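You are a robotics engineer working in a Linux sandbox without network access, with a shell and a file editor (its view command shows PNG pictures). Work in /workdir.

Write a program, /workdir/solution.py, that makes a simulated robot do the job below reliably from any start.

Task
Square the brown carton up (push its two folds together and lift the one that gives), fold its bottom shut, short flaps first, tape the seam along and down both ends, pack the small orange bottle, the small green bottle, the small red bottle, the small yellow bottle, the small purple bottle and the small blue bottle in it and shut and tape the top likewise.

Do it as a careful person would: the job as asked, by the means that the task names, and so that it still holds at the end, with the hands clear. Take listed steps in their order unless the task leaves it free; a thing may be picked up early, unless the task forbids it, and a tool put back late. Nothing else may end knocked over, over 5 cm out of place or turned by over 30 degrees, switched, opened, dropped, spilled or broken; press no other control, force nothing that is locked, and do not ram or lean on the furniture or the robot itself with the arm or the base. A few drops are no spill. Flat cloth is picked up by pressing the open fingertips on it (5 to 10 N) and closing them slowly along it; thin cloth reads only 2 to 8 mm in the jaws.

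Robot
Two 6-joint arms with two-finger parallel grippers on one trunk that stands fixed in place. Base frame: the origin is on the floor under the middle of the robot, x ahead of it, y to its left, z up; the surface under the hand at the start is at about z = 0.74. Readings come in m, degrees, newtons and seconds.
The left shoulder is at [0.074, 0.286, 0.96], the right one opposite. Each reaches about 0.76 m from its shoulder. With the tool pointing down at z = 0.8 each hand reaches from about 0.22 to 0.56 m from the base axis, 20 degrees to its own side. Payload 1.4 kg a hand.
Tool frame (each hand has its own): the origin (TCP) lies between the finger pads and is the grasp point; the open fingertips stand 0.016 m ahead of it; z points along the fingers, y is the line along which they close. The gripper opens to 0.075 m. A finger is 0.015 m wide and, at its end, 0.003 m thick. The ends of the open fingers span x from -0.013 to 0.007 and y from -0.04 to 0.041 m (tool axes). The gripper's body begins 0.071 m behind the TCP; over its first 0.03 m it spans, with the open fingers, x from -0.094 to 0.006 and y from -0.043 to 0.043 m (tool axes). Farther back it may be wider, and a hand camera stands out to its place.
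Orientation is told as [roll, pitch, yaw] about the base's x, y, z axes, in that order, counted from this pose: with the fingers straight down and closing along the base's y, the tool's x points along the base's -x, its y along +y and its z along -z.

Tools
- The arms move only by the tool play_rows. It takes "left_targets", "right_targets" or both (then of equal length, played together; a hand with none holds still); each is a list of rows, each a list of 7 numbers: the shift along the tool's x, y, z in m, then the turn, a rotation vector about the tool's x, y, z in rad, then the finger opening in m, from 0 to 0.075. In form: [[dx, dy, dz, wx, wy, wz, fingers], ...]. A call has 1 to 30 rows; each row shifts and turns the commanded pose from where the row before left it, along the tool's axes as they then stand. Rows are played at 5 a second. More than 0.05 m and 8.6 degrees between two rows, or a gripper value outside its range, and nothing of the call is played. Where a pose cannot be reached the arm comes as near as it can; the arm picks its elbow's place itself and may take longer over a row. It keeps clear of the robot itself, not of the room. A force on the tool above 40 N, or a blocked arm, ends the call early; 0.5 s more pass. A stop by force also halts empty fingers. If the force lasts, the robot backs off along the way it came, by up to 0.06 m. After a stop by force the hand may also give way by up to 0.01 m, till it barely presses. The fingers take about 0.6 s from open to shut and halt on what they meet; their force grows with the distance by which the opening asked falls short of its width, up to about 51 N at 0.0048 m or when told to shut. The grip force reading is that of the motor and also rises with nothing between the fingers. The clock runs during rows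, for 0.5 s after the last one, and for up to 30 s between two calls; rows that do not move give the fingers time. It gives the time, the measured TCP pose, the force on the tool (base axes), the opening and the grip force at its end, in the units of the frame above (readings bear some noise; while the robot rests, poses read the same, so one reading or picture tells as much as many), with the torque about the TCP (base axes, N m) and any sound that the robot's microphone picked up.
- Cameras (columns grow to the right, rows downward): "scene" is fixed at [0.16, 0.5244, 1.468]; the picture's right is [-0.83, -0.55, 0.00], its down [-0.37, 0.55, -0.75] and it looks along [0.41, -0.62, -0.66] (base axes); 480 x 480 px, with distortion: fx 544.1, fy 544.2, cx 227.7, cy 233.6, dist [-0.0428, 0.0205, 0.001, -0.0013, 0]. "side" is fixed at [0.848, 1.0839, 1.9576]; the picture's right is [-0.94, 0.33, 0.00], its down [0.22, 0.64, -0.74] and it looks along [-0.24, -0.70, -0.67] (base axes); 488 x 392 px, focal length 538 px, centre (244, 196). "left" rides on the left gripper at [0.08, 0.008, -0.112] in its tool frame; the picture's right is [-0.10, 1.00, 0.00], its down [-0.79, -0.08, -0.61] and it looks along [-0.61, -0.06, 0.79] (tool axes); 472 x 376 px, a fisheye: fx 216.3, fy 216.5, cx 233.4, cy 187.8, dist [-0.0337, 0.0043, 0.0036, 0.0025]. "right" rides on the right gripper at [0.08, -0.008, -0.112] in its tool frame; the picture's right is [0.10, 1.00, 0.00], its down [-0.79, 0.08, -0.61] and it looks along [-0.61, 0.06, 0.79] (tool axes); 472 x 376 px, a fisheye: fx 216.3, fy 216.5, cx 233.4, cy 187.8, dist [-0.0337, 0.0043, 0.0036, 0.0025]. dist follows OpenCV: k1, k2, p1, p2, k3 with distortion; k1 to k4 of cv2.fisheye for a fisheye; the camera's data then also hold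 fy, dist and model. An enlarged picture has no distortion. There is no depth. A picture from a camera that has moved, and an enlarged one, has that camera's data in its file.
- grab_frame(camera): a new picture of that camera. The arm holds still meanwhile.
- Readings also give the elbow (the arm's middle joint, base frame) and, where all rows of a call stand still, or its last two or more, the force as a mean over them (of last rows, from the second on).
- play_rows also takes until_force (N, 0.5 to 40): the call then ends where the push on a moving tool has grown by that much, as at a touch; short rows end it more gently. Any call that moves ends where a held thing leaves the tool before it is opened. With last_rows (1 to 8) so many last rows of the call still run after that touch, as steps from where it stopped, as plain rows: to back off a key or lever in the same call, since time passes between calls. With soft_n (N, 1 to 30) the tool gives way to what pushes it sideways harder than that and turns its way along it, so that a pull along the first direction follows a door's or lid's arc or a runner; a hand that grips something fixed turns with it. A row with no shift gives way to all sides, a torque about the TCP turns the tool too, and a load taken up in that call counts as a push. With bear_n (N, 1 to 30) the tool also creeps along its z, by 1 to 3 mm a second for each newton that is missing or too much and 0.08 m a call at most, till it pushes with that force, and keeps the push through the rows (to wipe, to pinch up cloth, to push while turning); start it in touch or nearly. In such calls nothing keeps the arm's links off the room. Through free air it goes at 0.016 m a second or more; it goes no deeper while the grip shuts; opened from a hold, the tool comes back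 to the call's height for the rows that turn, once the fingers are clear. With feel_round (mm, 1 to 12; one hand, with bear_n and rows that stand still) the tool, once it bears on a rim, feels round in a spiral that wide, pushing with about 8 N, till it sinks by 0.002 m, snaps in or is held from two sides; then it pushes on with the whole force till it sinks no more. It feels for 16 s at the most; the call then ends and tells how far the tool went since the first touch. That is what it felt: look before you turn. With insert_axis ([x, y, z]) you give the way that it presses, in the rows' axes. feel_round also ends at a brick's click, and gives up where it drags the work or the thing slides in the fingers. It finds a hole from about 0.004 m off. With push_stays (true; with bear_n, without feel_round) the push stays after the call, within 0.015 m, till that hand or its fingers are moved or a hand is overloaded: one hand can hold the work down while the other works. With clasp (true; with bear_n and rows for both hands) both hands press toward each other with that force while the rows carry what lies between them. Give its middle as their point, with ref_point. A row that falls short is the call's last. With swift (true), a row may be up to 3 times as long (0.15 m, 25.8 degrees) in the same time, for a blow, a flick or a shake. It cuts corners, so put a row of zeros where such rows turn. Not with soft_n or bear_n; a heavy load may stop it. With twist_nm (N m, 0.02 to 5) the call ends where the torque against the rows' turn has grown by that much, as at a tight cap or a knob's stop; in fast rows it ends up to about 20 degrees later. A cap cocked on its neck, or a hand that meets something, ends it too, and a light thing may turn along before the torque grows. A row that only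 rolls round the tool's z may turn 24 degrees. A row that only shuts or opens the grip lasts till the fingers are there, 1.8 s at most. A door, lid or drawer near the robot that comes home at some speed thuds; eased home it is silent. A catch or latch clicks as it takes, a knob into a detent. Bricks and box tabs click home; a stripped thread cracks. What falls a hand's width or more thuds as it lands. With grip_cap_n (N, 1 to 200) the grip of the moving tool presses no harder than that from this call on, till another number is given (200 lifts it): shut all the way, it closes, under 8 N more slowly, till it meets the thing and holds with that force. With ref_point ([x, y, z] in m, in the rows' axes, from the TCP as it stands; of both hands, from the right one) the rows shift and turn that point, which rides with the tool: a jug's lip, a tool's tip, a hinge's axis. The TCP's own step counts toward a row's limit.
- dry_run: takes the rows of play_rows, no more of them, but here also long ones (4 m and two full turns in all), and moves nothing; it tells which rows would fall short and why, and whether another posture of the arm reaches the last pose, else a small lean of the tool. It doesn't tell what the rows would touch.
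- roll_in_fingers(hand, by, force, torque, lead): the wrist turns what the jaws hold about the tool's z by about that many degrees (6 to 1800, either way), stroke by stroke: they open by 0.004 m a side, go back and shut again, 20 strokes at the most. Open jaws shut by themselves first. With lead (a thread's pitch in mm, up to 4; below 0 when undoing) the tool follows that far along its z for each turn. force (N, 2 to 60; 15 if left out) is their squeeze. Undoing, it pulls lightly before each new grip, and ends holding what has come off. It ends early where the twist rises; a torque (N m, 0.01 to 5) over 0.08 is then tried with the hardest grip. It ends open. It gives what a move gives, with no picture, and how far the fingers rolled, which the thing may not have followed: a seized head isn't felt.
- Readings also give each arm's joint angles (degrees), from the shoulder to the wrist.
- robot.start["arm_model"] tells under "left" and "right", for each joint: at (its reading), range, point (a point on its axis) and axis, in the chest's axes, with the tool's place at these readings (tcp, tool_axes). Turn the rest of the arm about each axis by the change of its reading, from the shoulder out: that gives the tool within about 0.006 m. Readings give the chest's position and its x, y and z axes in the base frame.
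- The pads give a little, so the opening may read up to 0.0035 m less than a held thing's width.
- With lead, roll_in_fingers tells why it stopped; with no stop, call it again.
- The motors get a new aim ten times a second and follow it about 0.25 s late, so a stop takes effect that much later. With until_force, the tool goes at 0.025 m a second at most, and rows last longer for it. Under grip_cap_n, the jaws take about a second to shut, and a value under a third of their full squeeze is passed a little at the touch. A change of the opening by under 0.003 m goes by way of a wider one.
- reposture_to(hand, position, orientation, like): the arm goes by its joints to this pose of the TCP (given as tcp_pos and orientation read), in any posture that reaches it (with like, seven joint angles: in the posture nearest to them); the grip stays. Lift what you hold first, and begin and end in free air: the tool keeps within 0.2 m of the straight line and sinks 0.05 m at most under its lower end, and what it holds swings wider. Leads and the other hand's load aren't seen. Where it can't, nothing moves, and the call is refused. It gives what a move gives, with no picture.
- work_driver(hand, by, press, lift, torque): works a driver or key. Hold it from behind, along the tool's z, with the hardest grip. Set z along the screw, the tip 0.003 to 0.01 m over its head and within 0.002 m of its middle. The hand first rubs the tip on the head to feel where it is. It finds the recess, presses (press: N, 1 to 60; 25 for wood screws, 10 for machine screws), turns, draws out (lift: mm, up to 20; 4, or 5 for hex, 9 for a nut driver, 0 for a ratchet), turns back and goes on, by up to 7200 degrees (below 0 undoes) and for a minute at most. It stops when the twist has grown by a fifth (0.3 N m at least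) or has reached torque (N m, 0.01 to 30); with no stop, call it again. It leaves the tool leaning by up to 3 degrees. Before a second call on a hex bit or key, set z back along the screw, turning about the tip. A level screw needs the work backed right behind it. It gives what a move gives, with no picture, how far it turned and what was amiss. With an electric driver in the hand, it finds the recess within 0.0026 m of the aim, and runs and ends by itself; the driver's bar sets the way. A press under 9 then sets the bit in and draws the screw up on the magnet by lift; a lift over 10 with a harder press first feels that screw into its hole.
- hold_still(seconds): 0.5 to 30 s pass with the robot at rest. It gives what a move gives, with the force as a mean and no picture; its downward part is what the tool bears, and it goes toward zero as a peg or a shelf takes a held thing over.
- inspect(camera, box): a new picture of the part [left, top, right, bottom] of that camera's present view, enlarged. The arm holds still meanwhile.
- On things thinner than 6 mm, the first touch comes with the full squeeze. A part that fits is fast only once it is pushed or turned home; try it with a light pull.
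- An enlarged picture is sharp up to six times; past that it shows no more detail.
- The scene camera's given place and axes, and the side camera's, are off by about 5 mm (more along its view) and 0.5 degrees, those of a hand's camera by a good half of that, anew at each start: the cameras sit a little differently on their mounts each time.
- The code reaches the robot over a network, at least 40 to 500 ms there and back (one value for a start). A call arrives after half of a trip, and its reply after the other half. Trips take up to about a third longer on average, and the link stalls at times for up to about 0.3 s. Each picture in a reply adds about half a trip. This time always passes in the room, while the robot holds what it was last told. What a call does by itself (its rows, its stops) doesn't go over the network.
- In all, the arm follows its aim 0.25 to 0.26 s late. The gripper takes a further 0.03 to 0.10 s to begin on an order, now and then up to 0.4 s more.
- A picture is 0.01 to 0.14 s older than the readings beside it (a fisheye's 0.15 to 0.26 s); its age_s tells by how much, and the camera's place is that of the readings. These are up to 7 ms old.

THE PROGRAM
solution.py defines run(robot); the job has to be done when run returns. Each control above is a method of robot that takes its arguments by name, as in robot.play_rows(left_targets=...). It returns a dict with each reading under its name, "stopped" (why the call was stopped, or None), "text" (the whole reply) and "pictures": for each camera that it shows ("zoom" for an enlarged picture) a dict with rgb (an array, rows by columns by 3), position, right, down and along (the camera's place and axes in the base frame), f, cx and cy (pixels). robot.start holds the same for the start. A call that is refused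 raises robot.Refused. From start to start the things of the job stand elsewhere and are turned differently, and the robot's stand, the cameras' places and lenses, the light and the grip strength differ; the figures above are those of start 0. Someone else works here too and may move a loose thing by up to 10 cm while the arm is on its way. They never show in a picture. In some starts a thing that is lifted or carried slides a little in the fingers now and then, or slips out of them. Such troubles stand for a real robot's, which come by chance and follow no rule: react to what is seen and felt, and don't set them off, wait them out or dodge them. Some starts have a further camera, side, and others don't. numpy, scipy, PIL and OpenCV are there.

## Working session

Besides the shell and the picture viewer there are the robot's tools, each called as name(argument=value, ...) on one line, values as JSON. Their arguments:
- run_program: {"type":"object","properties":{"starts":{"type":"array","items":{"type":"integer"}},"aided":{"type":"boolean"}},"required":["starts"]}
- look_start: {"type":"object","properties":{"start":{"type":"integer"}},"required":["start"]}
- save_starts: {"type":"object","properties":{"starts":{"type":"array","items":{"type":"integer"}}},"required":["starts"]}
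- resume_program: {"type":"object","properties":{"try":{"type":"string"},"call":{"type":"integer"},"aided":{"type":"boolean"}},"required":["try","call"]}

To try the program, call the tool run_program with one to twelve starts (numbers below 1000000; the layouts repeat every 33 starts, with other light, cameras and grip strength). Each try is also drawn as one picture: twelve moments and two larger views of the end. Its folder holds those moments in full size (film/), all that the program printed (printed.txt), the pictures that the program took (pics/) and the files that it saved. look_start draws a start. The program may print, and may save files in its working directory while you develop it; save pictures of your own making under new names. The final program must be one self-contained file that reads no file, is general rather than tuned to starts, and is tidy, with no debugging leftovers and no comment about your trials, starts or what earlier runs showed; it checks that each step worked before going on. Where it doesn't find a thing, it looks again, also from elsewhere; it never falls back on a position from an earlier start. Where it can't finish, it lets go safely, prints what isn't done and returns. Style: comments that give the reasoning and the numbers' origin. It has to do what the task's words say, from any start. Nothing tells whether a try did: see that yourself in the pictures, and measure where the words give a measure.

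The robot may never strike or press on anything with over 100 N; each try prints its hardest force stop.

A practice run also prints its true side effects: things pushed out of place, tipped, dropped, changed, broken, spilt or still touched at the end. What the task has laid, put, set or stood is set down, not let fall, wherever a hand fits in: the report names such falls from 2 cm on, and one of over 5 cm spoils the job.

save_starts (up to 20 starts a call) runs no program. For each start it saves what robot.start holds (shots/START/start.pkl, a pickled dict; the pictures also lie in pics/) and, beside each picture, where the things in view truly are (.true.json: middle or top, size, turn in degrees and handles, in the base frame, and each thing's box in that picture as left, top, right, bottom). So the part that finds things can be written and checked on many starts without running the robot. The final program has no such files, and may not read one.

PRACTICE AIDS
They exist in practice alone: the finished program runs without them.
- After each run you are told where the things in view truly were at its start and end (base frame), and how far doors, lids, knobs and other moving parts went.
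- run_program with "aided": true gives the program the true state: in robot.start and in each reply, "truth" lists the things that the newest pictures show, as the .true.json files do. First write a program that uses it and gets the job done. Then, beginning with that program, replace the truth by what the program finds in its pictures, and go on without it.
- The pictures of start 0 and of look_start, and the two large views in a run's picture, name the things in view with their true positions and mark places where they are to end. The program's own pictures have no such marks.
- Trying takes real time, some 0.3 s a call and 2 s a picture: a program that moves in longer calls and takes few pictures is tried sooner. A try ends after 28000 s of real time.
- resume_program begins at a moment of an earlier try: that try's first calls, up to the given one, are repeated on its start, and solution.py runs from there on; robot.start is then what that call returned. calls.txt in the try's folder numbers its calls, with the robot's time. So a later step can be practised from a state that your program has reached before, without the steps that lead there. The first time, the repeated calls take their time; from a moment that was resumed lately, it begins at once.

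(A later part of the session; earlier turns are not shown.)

```bash
cd /workdir; cat tools/far; tools/far '059*' | cut -c1-220; tools/far '058*' | cut -c1-220
```

```text
#!/usr/bin/env python3
import sys,re
exec(open('/workdir/tools/redo.py').read())
for d in sorted(glob.glob('/workdir/runs/%s'%sys.argv[1])):
    t=open(d+'/out.txt').read(); L={l['n']:l for l in log(d)}
    for part in t.split('   tilt ')[1:]:
        R=[]
        for l in part.split('\n'):
            if l.startswith('roll '): R.append([[int(float(x)) for x in re.search(r'\[(.*?)\]',l).group(1).split()],int(re.search(r'#(\d+)',l).group(1)),''])
            elif 'heard:' in l and R: R[-1][2]+=l.split('heard:')[1].replace(',','').replace(' rip','r').replace(' snap','S')
        F=[r for r in R if 80<r[0][0]<104 and -56<r[0][2]<-36]
        if not F: continue
        k=R.index(F[0]); l=L[F[0][1]]; tr=l['truth']; c=tr['brown carton']; g=tr['blue tape gun']; K=l['sight']['rim']
        u=rot(Z,c['yaw'])@X; u*=np.sign(u[0]); v=np.cross(Z,u); vars(A).update(l['arms']); A.last=l['reply']
        G=A.read('left')@inv(WORK_GRIP); ax=G[:3,0]
        W=[x['now'] if 'back' not in n else 180-x['now'] for n,x in tr.items() if 'wall' in n][-1]
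        dd=np.subtract(g['centre'],c['centre']); e=(G[:3,3]-g['centre'])*1000
        builtins.print(d.split('/')[-1].replace('_start','/')[1:],'top' if K[2,3]<.89 else 'bot','%-9s'%'.'.join(r[2] for r in R[k-2:k+2]),'c %.0f %.0f'%((dd@u-.0835)*1000,(abs(dd@v)-.0568)*1000),'read lean %.0f askew %.0f'%(atan2d(-ax@u,-ax[2]),atan2d(-G[:3,2]@u,G[:3,2]@v)),'err %.0f %.0f %.0f'%(e@u,e@v,e[2]),'yaw %.0f t%.0f'%(wrap(2*(g['yaw']-c['yaw']))/2,g['tilt']),'W%.0f'%W,'F%.1f'%(A.force('left')@u),ik('left',A.read('left')).round().astype(int))
59/14 bot .r.r.     c 89 -1 read lean 52 askew 1 err 0 -3 -2 yaw -4 t89 W86 F6.0 [  1  41  94 -47  32  54]
59/14 top .r.r.Sr   c 97 -4 read lean 53 askew -1 err 2 1 8 yaw -3 t89 W86 F4.9 [  3  63  63 -34  21  52]
59/15 bot .r..      c 91 -9 read lean 52 askew -1 err -0 -12 5 yaw -3 t89 W88 F6.0 [  0  43  87 -38  29  51]
59/15 top ...       c 94 -12 read lean 52 askew -2 err 3 -13 12 yaw -3 t89 W88 F6.1 [  2  55  77 -42  25  52]
59/15 top ...       c 93 -13 read lean 52 askew -1 err -0 -14 9 yaw -5 t88 W88 F5.3 [  2  54  79 -42  26  51]
59/15 top ...       c 91 -14 read lean 53 askew -2 err 2 -18 8 yaw -4 t89 W88 F5.2 [  2  54  79 -42  26  52]
59/15 top ...       c 90 -13 read lean 52 askew -3 err 4 -18 9 yaw -5 t89 W88 F5.8 [  2  54  77 -38  25  50]
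59/16 bot .r.r.     c 96 3 read lean 53 askew -4 err 11 8 5 yaw 0 t90 W91 F4.9 [  1  48  72 -22  24  46]
59/16 top .r.r.Sr   c 95 2 read lean 54 askew -1 err 10 0 9 yaw -3 t89 W90 F7.8 [  3  57  70 -35  24  51]
59/19 bot .r.r.     c 94 1 read lean 53 askew -1 err -1 2 1 yaw -3 t89 W90 F4.6 [  2  47  81 -37  27  52]
59/19 top .r.r.Sr   c 94 -4 read lean 52 askew -2 err 0 0 7 yaw -4 t89 W90 F5.9 [  2  57  74 -40  23  52]
59/21 bot .r.r.     c 95 -4 read lean 53 askew -3 err -7 -17 4 yaw -2 t89 W90 F6.4 [  4  51  70 -29  29  51]
59/25 bot .r.r.     c 91 0 read lean 53 askew -3 err 14 1 4 yaw -5 t89 W88 F0.8 [  6  70  36 -12  27  50]
59/25 top ...SrSr   c 93 -6 read lean 52 askew 1 err 5 1 5 yaw -3 t87 W88 F3.1 [  6  75  36 -16  27  47]
59/25 top .r.r.Sr   c 93 -9 read lean 51 askew 2 err 10 -0 12 yaw -2 t88 W88 F0.7 [  6  75  35 -20  28  50]
59/8 bot .r.r.     c 95 -2 read lean 53 askew -2 err 12 -8 -1 yaw -1 t89 W91 F5.6 [  0  40  90 -35  30  49]
59/8 top .r.r.Sr   c 93 -5 read lean 53 askew -0 err 11 -10 9 yaw -1 t89 W90 F5.6 [  3  53  81 -44  29  53]
58/11 bot .r.r.     c 92 8 read lean 53 askew -1 err 2 7 -2 yaw 0 t91 W87 F4.9 [  1  40  92 -42  32  52]
58/11 top .r.r.Sr   c 98 2 read lean 53 askew -0 err 1 7 3 yaw -1 t90 W87 F4.5 [  3  58  73 -40  24  53]
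58/13 bot .r.r.     c 95 1 read lean 53 askew 1 err -1 15 -0 yaw 0 t90 W91 F4.5 [  2  43  90 -42  30  53]
58/13 top .r.r.Sr   c 91 -1 read lean 52 askew 0 err -0 13 5 yaw 0 t91 W91 F5.2 [  2  55  79 -45  25  53]
58/14 bot .r.r.     c 88 -4 read lean 52 askew 1 err -1 1 -2 yaw 0 t90 W88 F5.2 [  0  39  94 -44  31  52]
58/14 top .r.r.Sr   c 93 2 read lean 52 askew -1 err -2 4 3 yaw 0 t91 W88 F4.9 [  2  56  77 -43  24  53]
58/18 bot .r.r.     c 94 6 read lean 53 askew -0 err 13 14 -5 yaw -1 t91 W91 F5.9 [  1  44  87 -41  30  53]
58/18 top .r.r.Sr   c 91 -2 read lean 53 askew 1 err 14 17 1 yaw 0 t91 W91 F6.1 [  1  54  82 -46  25  53]
58/24 bot .r.r.     c 91 1 read lean 53 askew -1 err 2 0 -2 yaw -2 t91 W89 F5.8 [  2  46  84 -41  28  53]
58/24 top .r.r.Sr   c 93 -0 read lean 53 askew -1 err 3 0 6 yaw -2 t91 W89 F6.1 [  3  57  76 -42  24  53]
58/25 top ...rSr    c 95 2 read lean 53 askew -1 err 10 5 8 yaw -1 t91 W90 F-0.2 [  5  75  37 -23  28  54]
58/25 top S.r.r.Sr  c 95 5 read lean 53 askew -1 err 10 10 8 yaw 3 t93 W89 F2.6 [  5  74  41 -26  28  54]
58/25 top .Sr..Sr   c 93 5 read lean 53 askew -1 err 13 10 8 yaw 1 t92 W89 F-0.4 [  5  75  38 -23  28  53]
58/27 bot .r.r.     c 91 3 read lean 52 askew -1 err 3 7 -2 yaw 0 t91 W89 F6.0 [  2  47  82 -39  27  52]
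58/27 top .r.r.Sr   c 94 3 read lean 52 askew -1 err 4 9 6 yaw 1 t92 W89 F5.7 [  3  58  72 -41  25  53]
58/30 bot .r.r.     c 92 7 read lean 53 askew -1 err 15 11 -3 yaw -4 t90 W90 F5.3 [  3  50  74 -34  30  52]
58/30 top .r.r.Sr   c 95 6 read lean 53 askew -1 err 7 13 1 yaw -3 t90 W90 F3.4 [  4  65  59 -33  24  52]
58/31 bot .r.r.     c 97 -1 read lean 55 askew -2 err -8 -3 -5 yaw -2 t90 W88 F4.8 [  3  52  75 -36  26  54]
58/31 top .r.r.Sr   c 95 -5 read lean 53 askew -1 err -4 -3 2 yaw -1 t90 W88 F5.3 [  4  66  59 -33  23  53]
58/4 bot .r.r.     c 89 -1 read lean 53 askew -2 err 4 -17 4 yaw 0 t90 W87 F5.5 [  3  45  82 -36  28  52]
58/4 top .r.r.Sr   c 94 -3 read lean 53 askew -2 err 5 -14 11 yaw 1 t90 W87 F6.1 [  3  59  70 -38  21  52]
58/6 bot .r.r.     c 96 6 read lean 54 askew 0 err 10 14 -6 yaw -4 t89 W89 F5.4 [  2  44  87 -41  31  53]
58/6 top .r.r.Sr   c 95 5 read lean 53 askew 1 err 13 18 2 yaw 1 t91 W89 F7.0 [  3  60  69 -40  23  53]
```

```bash
cd /workdir; cat src/dbg.py src/devrun.py; cat tools/dev tools/mm tools/o
```

```text
# ---- practice helpers ----
import pickle, time
np.set_printoptions(precision=4, suppress=True, linewidth=200)
TRUTH = {}
def truth(r):
    for t in r.get('truth', []): TRUTH.pop(t['name'], None); TRUTH[t['name']] = t
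    return {t['name']: t for t in r.get('truth', [])}
def zoom(robot, cam, P, half=0.15):
    c = robot.start['pictures'].get(cam) if cam in ('scene', 'side') else None
    if c is None:
        c = CAMS.get(cam) if cam in ('scene', 'side') else None
    if c is None:
        c = CAMS[cam] = robot.grab_frame(camera=cam)['pictures'][cam]
    q = project(c, P); h = c['f'] * half / np.linalg.norm(np.asarray(P) - c['position'])
    H, W = c['rgb'].shape[:2]
    q = np.clip(q, h, [W - h, H - h])
    r = robot.inspect(camera=cam, box=[int(max(q[0] - h, 0)), int(max(q[1] - h, 0)), int(min(q[0] + h, W)), int(min(q[1] + h, H))])
    return r
CAMS = {}
def state(A, tag='', hands=HANDS, r=None):
    t = TRUTH
    s = '%s #%d' % (tag, A.robot.n)
    for h in hands:
        e = -A.miss(h) * 1000
        w = np.degrees(rotvec(A.read(h)[:3, :3] @ A.goal[h][:3, :3].T))
        s += ' | %s e(%.0f %.0f %.0f; %.0f %.0f %.0f) F(%.1f %.1f %.1f) w%.1f' % (h[0], *e, *w, *A.force(h), A.width(h) * 1000)
    c = truth(A.last).get('brown carton')
    if c: s += ' | C %s y%.0f t%.0f' % (c['centre'], c.get('yaw', 999), c.get('tilt', 999))
    for n, v in sorted(truth(A.last).items()):
        if 'wall' in n and ' W' not in s: s += ' W%.0f' % (180 - v['now'] if 'back' in n else v['now'])
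        if 'flap' in n and abs(v['now']) > 2: s += ' %s%.0f' % (''.join(w[0] for w in n.split()[2:]).replace('bf', 'B').replace('tf', 'T'), v['now'])
    g = t.get('blue tape gun')
    if g and abs(g['centre'][2] - 0.769) > 0.001: s += ' | G %s y%.0f t%.0f' % (g['centre'], g['yaw'], g['tilt'])
    for l in A.last['text'].split('\n'):
        if not l.startswith(('left_', 'right_', 'chest', 'time_s', 'stop', 'left hand out', 'right hand out')) and 'joints allow' not in l: s += '\n      > ' + l
    print(s)
import os
RUNNO = int(os.path.basename(os.getcwd()).split('_')[0]) if '/runs/' in os.getcwd() else 0
STARTNO = int(os.getcwd().split('start')[-1].split('_')[0]) if RUNNO else 0
VAR = STARTNO // 33 % 4
class Logged:
    def __init__(s, robot):
        s.r = robot; s.start = robot.start; s.Refused = robot.Refused; s.f = open('log.pkl', 'wb'); s.A = s.S = None; s.n = 0; s.stage = None
    def __getattr__(s, name):
        def call(**k):
            r = getattr(s.r, name)(**k); s.n += 1
            truth(r)
            pickle.dump(dict(name=name, args=k, n=s.n, wall=time.time(), stage=s.stage, reply={a: b for a, b in r.items() if a != 'pictures'}, arms=s.A and {k: v for k, v in vars(s.A).items() if k not in ('robot', 'last', 'things')}, truth=TRUTH, sight=s.S and {k: v for k, v in vars(s.S).items() if k not in ('arms', 'views')}), s.f); s.f.flush()
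            return r
        return call
def begin(robot):
    import json, glob
    for f in glob.glob('/workdir/shots/%d/pics/*.true.json' % (STARTNO % 33)): truth({'truth': json.load(open(f))['things']})
    robot = Logged(robot); truth(robot.start); robot.A = Arms(robot); robot.S = Sight(robot.A); first = None
    if robot.start['time_s'] > 0:
        for p in sorted(glob.glob('/workdir/runs/*_start%d/marks.pkl' % STARTNO)):
            for l in pickle.load(open(p, 'rb')):
                if abs(l['time'] - robot.start['time_s']) < 2.5 and np.abs(np.subtract(l['pos'], robot.start['left_tcp_pos'] + robot.start['right_tcp_pos'])).max() < 0.004:
                    vars(robot.A).update(l['arms']); TRUTH.update(l['truth']); vars(robot.S).update(l['sight']); robot.A.heard = ''; robot.S.packed = robot.S.packed if isinstance(robot.S.packed, dict) else dict.fromkeys(robot.S.packed, NONE); robot.n = l['n']; first = l['stage']
        for p in sorted(glob.glob('/workdir/runs/*_start%d/marks.pkl' % STARTNO))[::-1] if not first else ():
            f = open(p.replace('marks', 'log'), 'rb')
            while not first:
                try: l = pickle.load(f)
                except Exception: break
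                r = l['reply']
                if 'left_tcp_pos' in r and abs(r['time_s'] - robot.start['time_s']) < 2.5 and np.abs(np.subtract(r['left_tcp_pos'] + r['right_tcp_pos'], robot.start['left_tcp_pos'] + robot.start['right_tcp_pos'])).max() < 0.004:
                    vars(robot.A).update(l['arms']); TRUTH.update(l['truth']); vars(robot.S).update(l['sight']); robot.n = l['n']; robot.A.rebase(*HANDS)
                    first = [m for m in pickle.load(open(p, 'rb')) if m['n'] <= l['n']][-1]['stage'] + '!'
        assert first, 'no mark'
        robot.A.rests = rests(np.asarray(robot.S.picture('scene')['position']))
        if '!' in first: let_go(robot.A, robot.S); worked(take_stock, robot.A, robot.S)
    return robot, robot.A, robot.S, first
MARKS = []
def mark(A, stage):
    import copy
    r = A.robot; A.last = r.hold_still(seconds=0.5)
    MARKS.append(copy.deepcopy(dict(n=r.n, stage=stage, time=A.last['time_s'], pos=list(A.last['left_tcp_pos']) + list(A.last['right_tcp_pos']), truth=TRUTH,
        arms={k: v for k, v in vars(A).items() if k not in ('robot', 'last', 'things')}, sight={k: v for k, v in vars(r.S).items() if k != 'arms'})))
    pickle.dump(MARKS, open('marks.pkl', 'wb')); print('== %s @%d t=%.0f' % (stage, r.n, A.last['time_s']))
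def spotted(S, name, cam, seen):
    print('  spot#%d %s' % (S.arms.robot.n, name), *['%s(%.0f %.0f; %.2f)' % (c[0], *(p - TRUTH['small %s bottle' % c]['centre'])[:2] * 1000, s) for c, (p, s) in seen.items() if 'small %s bottle' % c in TRUTH])
import sys, builtins
_out = open('out.txt', 'w') if RUNNO else sys.stdout
def print(*a, **k): builtins.print(*a, **k, file=_out, flush=True)
MOCK = False

def skew(): return ([90] + [180 - v['now'] if 'back' in n else v['now'] for n, v in TRUTH.items() if 'wall' in n])[-1]
def rim():
    c = TRUTH['brown carton']; R = rot(Z, c['yaw']); w = skew()
    return pose(c['centre'] + R @ vec(0.055 * cosd(w), 0.0018 + 0.055 * sind(w), 0.0625), R)
def report(S, cams, good):
    W = S.solids(); c = TRUTH.get('brown carton', dict(centre=NONE, yaw=0)); T = min((W[6][0], W[9][0]), key=lambda T: np.linalg.norm(T[:3, 3] - c['centre']))
    print('  look#%d %s q%s K(%.3f %.3f %.3f; %.0f) %s err(%.0f %.0f %.0f; %.0f)' % (S.arms.robot.n, ''.join(n[0] for n in cams), np.round(good, 2), *S.rim[:3, 3], atan2d(S.rim[1, 0], S.rim[0, 0]), ' '.join('%.0f' % a for a in S.angles), *(T[:3, 3] - c['centre']) * 1000, wrap(2 * (atan2d(T[1, 0], T[0, 0]) - c['yaw'])) / 2),
          *[S.arms.off[n].round(1) for n in cams if n in HANDS])
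    s = np.linspace(-1, 1, 9); o = np.ones(9); P = np.vstack([np.c_[s, -o, o], np.c_[o, -o, -s], np.c_[-s, -o, -o], np.c_[-o, -o, s]])
    for n, cam in cams.items():
        cam = S.corrected(n, cam); im = cam['rgb'][:, :, ::-1].copy()
        for T, h in W: cv2.polylines(im, [((project(cam, apply(T, P * h)) - .5) * 16).astype(np.int32)], True, (0, 255, 0), 1, cv2.LINE_AA, 4)
        cv2.imwrite('L%03d_%s.png' % (S.arms.robot.n, n), cv2.addWeighted(im, 0.45, cam['rgb'][:, :, ::-1].copy(), 0.55, 0))
def viewpoint(A, hand, P, normal, n=1500):
    rng = np.random.default_rng(1); free = A.freedom(hand, 0.075); best = (-9, ik(hand, A.goal[hand]))
    for i in range(n):
        q = np.clip(best[1] + rng.normal(size=6) * rng.choice([5, 15, 40]), *LIMITS.T); T = fk(hand, q); d = apply(T, vec(0.08, 0, -0.112)) - P
        v = -unit(d) @ T[:3, :3]
        s = min(unit(d) @ normal, 0.75) + 3 * min(v @ vec(-0.2, 0, 0.98) - 0.85, 0) - 2 * abs(np.linalg.norm(d) - 0.2)
        if s > best[0] and free(T).min() > 0.03: best = s, q
    return fk(hand, best[1])
def folded(S, flap, end):
    if MOCK: return
    which = 'top' if S.packed else 'bottom'
    a = sorted(v['now'] for n, v in TRUTH.items() if which + ' flap' in n and (('left' in n or 'right' in n) == (flap < 3)))
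    if 'truth' in S.arms.last and a[flap % 2] < end - 22: raise Trouble('TRUE flap %d at %s' % (flap, a))
def stowed(S):
    print('   packed', *['%s(%.0f %.0f %.0f; t%.0f)' % (n.split()[1][0], *apply(inv(S.rim), v['centre']) * 1000, v.get('tilt', 0)) for n, v in TRUTH.items() if 'bottle' in n and np.abs(apply(inv(S.rim), v['centre'])[:2]).max() < 0.08])
def troubled(A):
    state(A, 'end')
    if not MOCK: zoom(A.robot, 'scene', vec(0.42, 0.03, 0.82), 0.22); A.robot.grab_frame(camera='left'); A.robot.grab_frame(camera='right')


def run(robot):
    robot, A, S, first = begin(robot)
    names = ['%d%s' % (i, s.__name__) for i, (_, s) in enumerate(STEPS)]
    try:
        for name, (_, step) in list(zip(names, STEPS))[int(''.join(c for c in first if c.isdigit())) if first else 0:STOP]:
            mark(A, name)
            if not achieved(step, A, S): print('GAVE UP'); return
            if 990 <= STARTNO < 1980: return topple(A, S)
        mark(A, '%dnext' % min(STOP, len(STEPS)))
    except Exception as t:
        import traceback; print('CRASH', traceback.format_exc()); troubled(A)
def topple(A, S):
    """Practice for raise_bottle: lets bottles go, tilted, a little above the table."""
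    r = np.random.default_rng(STARTNO)
    for colour in sorted(HUES, key=lambda c: reach('right', S.bottles[c]))[1:4]:
        mark(A, '0topple'); take_bottle(A, S, colour, dict.fromkeys((20, 30, 40), 0.02)); T = shifted(A.goal['right'], 0.04 * Z); free = A.freedom('right', 0.04)
        U = max((turned(T, T[:3, 3], rot(Z, r.uniform(0, 360)) @ X, 40) for _ in range(5)), key=lambda U: min(free(U).min(), 0.015))
        A.move('right', [T, U]); A.fingers('right', 0.06); A.carry('right'); A.robot.hold_still(seconds=2); rest(A, 'right')
        if not achieved(find_bottles, A, S): print('GAVE UP'); return
STOP = 99
#!/bin/bash
# dev [STOP]: build the practice program
cd /workdir; sed -i "s/^STOP = .*/STOP = ${1:-99}/" src/devrun.py; tools/mk base.py see.py dbg.py job1.py job2.py devrun.py
#!/bin/bash
# mm a b : two mocks side by side (SKIP=1 jumps over the squaring)
cd /workdir/tools; for n in "$@"; do python3 mock.py $n > /tmp/m$n 2>&1 & done; wait; for n in "$@"; do cat /tmp/m$n; done
#!/bin/bash
# o run start [from-pattern] : out.txt, compact
sed -n "/${3:-.}/,\$p" /workdir/runs/$(printf %03d $1)_start$2/out.txt | sed -E 's/ -0( |\)|;)/ 0\1/g; s/ -0( |\)|;)/ 0\1/g; s/ 0 0 0 0 err/ err/; s/([ (\[-])0\./\1./g; s/, / /g; s/  +/ /g; s/ w0\.0//g' | cut -c1-${4:-200}
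```

```bash
cd /workdir; tools/o 59 25 '5shut' 170 | grep -A48 '^ tilt' | grep -v look | head -64
```

```text
 tilt 2
 slid [-.5 -1.5 2. ] [ .5 1.5 -4.5]
 twist 844 19
roll [-87. 5. -58.] #844 | l e(6 7 2; 1 -1 1) F(-6.2 -.9 -3.4) w21.8 | C [.448 .035 .804] y20 t90 bT90 W88 fT90 lT90 rT90 | G [.276 -.077 .91] y23 t89
 > heard: rip
 twist 845 19
roll [-90. -3. -33.] #846 | l e(6 -1 2; 0 -1 1) F(-4.9 -1.8 -6.2) w21.8 | C [.448 .035 .804] y20 t90 bT90 W88 fT90 lT90 rT90 | G [.279 -.082 .934] y21 t89
 > heard: snap rip
 twist 847 19
roll [-95. -2. -10.] #848 | l e(1 -1 -2; 0 -1 1) F(-5.7 -3.2 -6.7) w21.8 | C [.448 .036 .804] y20 t90 bT90 W88 fT90 lT90 rT90 | G [.28 -.08 .957] y21 t89
 > heard: rip
 twist 849 17
roll [-65. . 36.] #850 | l e(29 11 18; -1 -5 3) F(-.1 -.3 -6.0) w21.8 | C [.448 .036 .804] y20 t90 bT90 W88 fT90 lT90 rT90 | G [.319 -.065 1.012] y21 t91
 > heard: rip
roll [-62. 3. 22.] #852 | l e(9 7 0; 0 -2 2) F(-.8 2.1 -4.6) w21.8 | C [.448 .036 .804] y20 t90 bT90 W88 fT90 lT90 rT90 | G [.338 -.057 1.012] y30 t88
roll [-63. 3. 15.] #854 | l e(6 6 0; 1 -1 1) F(.0 1.0 4.7) w21.8 | C [.448 .036 .804] y20 t90 bT90 W88 fT90 lT90 rT90 | G [.34 -.057 1.009] y29 t88
 > heard: rip
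roll [-44. 1. 15.] #856 | l e(5 3 -1; 0 -1 1) F(-2.6 .5 4.7) w21.8 | C [.448 .036 .804] y20 t90 bT90 W88 fT90 lT90 rT90 | G [.359 -.053 1.009] y28 t88
 > heard: rip
roll [-4. -1. 15.] #860 | l e(8 1 0; 1 -2 1) F(-2.3 1.0 4.8) w21.8 | C [.449 .036 .804] y20 t90 bB90 bT90 W88 fT90 lT90 rT90 | G [.429 -.033 1.024] y152 t87
 > heard: rip rip rip
roll [27. -. 15.] #861 | l e(5 1 0; 1 -3 2) F(-1.8 .8 5.0) w21.8 | C [.449 .036 .804] y20 t90 bB90 bT90 W88 fT90 lT90 rT90 | G [.48 -.013 1.029] y-172 t87
 > heard: rip
roll [49. -4. 15.] #862 | l e(4 -3 -1; 1 -4 2) F(-3.1 .8 3.7) w21.8 | C [.449 .036 .804] y20 t90 bB90 bT90 W88 fT90 lT90 rT90 | G [.544 .01 1.028] y-164 t88
 > heard: rip
roll [62. -3. 14.] #863 | l e(-1 -4 -2; 1 -4 2) F(-3.6 -.9 5.0) w21.8 | C [.449 .036 .804] y20 t90 bT90 W88 fT90 lT90 rT90 | G [.598 .032 1.011] y-163 t89
 > heard: rip
roll [76. . 16.] #869 | l e(-5 -2 0; 0 -2 2) F(-4.5 .3 2.6) w21.8 | C [.449 .036 .804] y20 t90 bT90 W88 fT90 lT90 rT90 | G [.609 .043 1.011] y-160 t89
 > heard: rip
roll [109. 6. -21.] #870 | l e(15 12 -36; 3 -5 4) F(-1.7 1.0 -4.1) w21.8 | C [.449 .036 .804] y20 t90 bT90 W88 fT90 lT90 rT90 | G [.628 .054 .978] y-159 t87
roll [ 92. 4. -12.] #871 | l e(-5 3 5; 0 0 -1) F(-3.9 .3 -3.9) w21.8 | C [.449 .036 .804] y20 t90 bT90 W88 fT90 lT90 rT90 | G [.63 .051 .978] y-162 t88
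roll [ 89. 3. -25.] #873 | l e(-7 0 -7; 0 2 -1) F(5.5 1.4 -3.8) w21.8 | C [.449 .036 .804] y20 t90 bT90 W88 fT90 lT90 rT90 | G [.63 .052 .963] y-162 t87
roll [ 94. 1. -47.] #875 | l e(-2 0 -2; 0 1 0) F(2.5 2.1 -3.3) w21.8 | C [.449 .036 .804] y20 t90 bT90 W88 fT90 lT90 rT90 | G [.632 .049 .94] y-163 t87
roll [ 95. . -65.] #877 | l e(-1 0 -1; 1 1 0) F(3.4 2.2 -3.2) w21.8 | C [.449 .036 .804] y20 t90 bT90 W88 fT90 lT90 rT90 | G [.634 .048 .921] y-164 t87
 > heard: snap rip snap rip
roll [117. -5. -70.] #879 | l e(3 -5 12; 0 -1 0) F(-1.3 .0 -3.4) w21.8 | C [.449 .036 .804] y20 t90 bT90 W88 fT90 lT90 rT90 | G [.635 .04 .926] y-166 t88
roll [135. -2. -94.] #881 | l e(0 -2 -10; 1 1 1) F(4.5 -.3 -4.2) w21.8 | C [.449 .036 .804] y20 t90 bT90 W88 fT90 lT90 rT90 | G [.633 .043 .908] y-167 t87
roll [159. -2. -96.] #882 | l e(-0 -2 -10; 0 1 1) F(4.6 -.5 -4.3) w21.8 | C [.449 .036 .804] y20 t90 bT90 W88 fT90 lT90 rT90 | G [.632 .042 .911] y-169 t86
roll [189. -3. -83.] #883 | l e(4 -2 6; 0 0 1) F(-3.3 .4 -4.4) w21.8 | C [.449 .036 .804] y20 t90 bT90 W88 fT90 lT90 rT90 | G [.644 .043 .927] y-169 t87
 > heard: snap
roll [207. -3. -87.] #884 | l e(3 -2 4; 0 0 1) F(2.5 -.5 -4.6) w21.8 | C [.449 .036 .804] y20 t90 bT90 W88 fT90 lT90 rT90 | G [.65 .046 .922] y-173 t87
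put #895 | l e(-3 1 -2; 1 1 0) F(.6 -.0 2.2) w59.8 | C [.449 .036 .804] y20 t90 bB90 fB90 fT90 lB90 W88 rT90
 heard SrrrrrrrrrrrrSrSrS
 taped .32 [2.7 2.7 2.8 2.8 2.7 2.7 2.7 2.6]
 taped .45 [1.4 1.6 1.6 1.6 1.3 1.3 1.4 1.5 1.5]
 taped .33 [2.8 2.7 2.8 2.1 1. 1.6 2.6 2.7 2.8]
 taped .45 [1. 1. 1. 1. 1. 1.4]
--
 tilt 4
 slid [ . -.5 2.5] [ 1. 1.5 -1.5]
 twist 960 20
roll [-87. 5. -60.] #960 | l e(6 8 0; 1 -1 2) F(-5.6 -1.0 -3.5) w21.8 | C [.449 .036 .804] y20 t90 bT90 W88 fT90 lT90 rT90 | G [.276 -.077 .903] y23 t89
 twist 961 20
roll [-90. -1. -31.] #962 | l e(6 1 4; -1 -1 1) F(-5.4 -2.0 -5.6) w21.8 | C [.449 .036 .804] y20 t90 bT90 W88 fT90 lT90 rT90 | G [.278 -.076 .932] y16 t92
 > heard: rip snap rip
 twist 963 20
roll [-94. -4. -6.] #964 | l e(3 -3 2; -1 -1 1) F(-5.5 -3.8 -6.1) w21.8 | C [.449 .036 .804] y20 t90 bT90 W88 fT90 lT90 rT90 | G [.279 -.078 .956] y15 t92
 > heard: rip
 twist 965 18
roll [-67. -1. 38.] #966 | l e(27 10 21; -1 -5 4) F(-.5 -.4 -7.0) w21.8 | C [.449 .036 .804] y20 t90 bT90 W88 fT90 lT90 rT90 | G [.317 -.063 1.004] y15 t93
 > heard: rip
roll [-60. -1. 29.] #968 | l e(12 4 7; -1 -3 1) F(-1.1 1.4 -4.3) w21.8 | C [.449 .036 .804] y20 t90 bT90 W88 fT90 lT90 rT90 | G [.338 -.056 1.008] y16 t91
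roll [-60. -2. 24.] #970 | l e(10 2 8; 0 -2 1) F(-1.1 -.5 6.1) w21.8 | C [.449 .036 .804] y20 t90 bT90 W88 fT90 lT90 rT90 | G [.341 -.056 1.007] y15 t91
 > heard: rip
```

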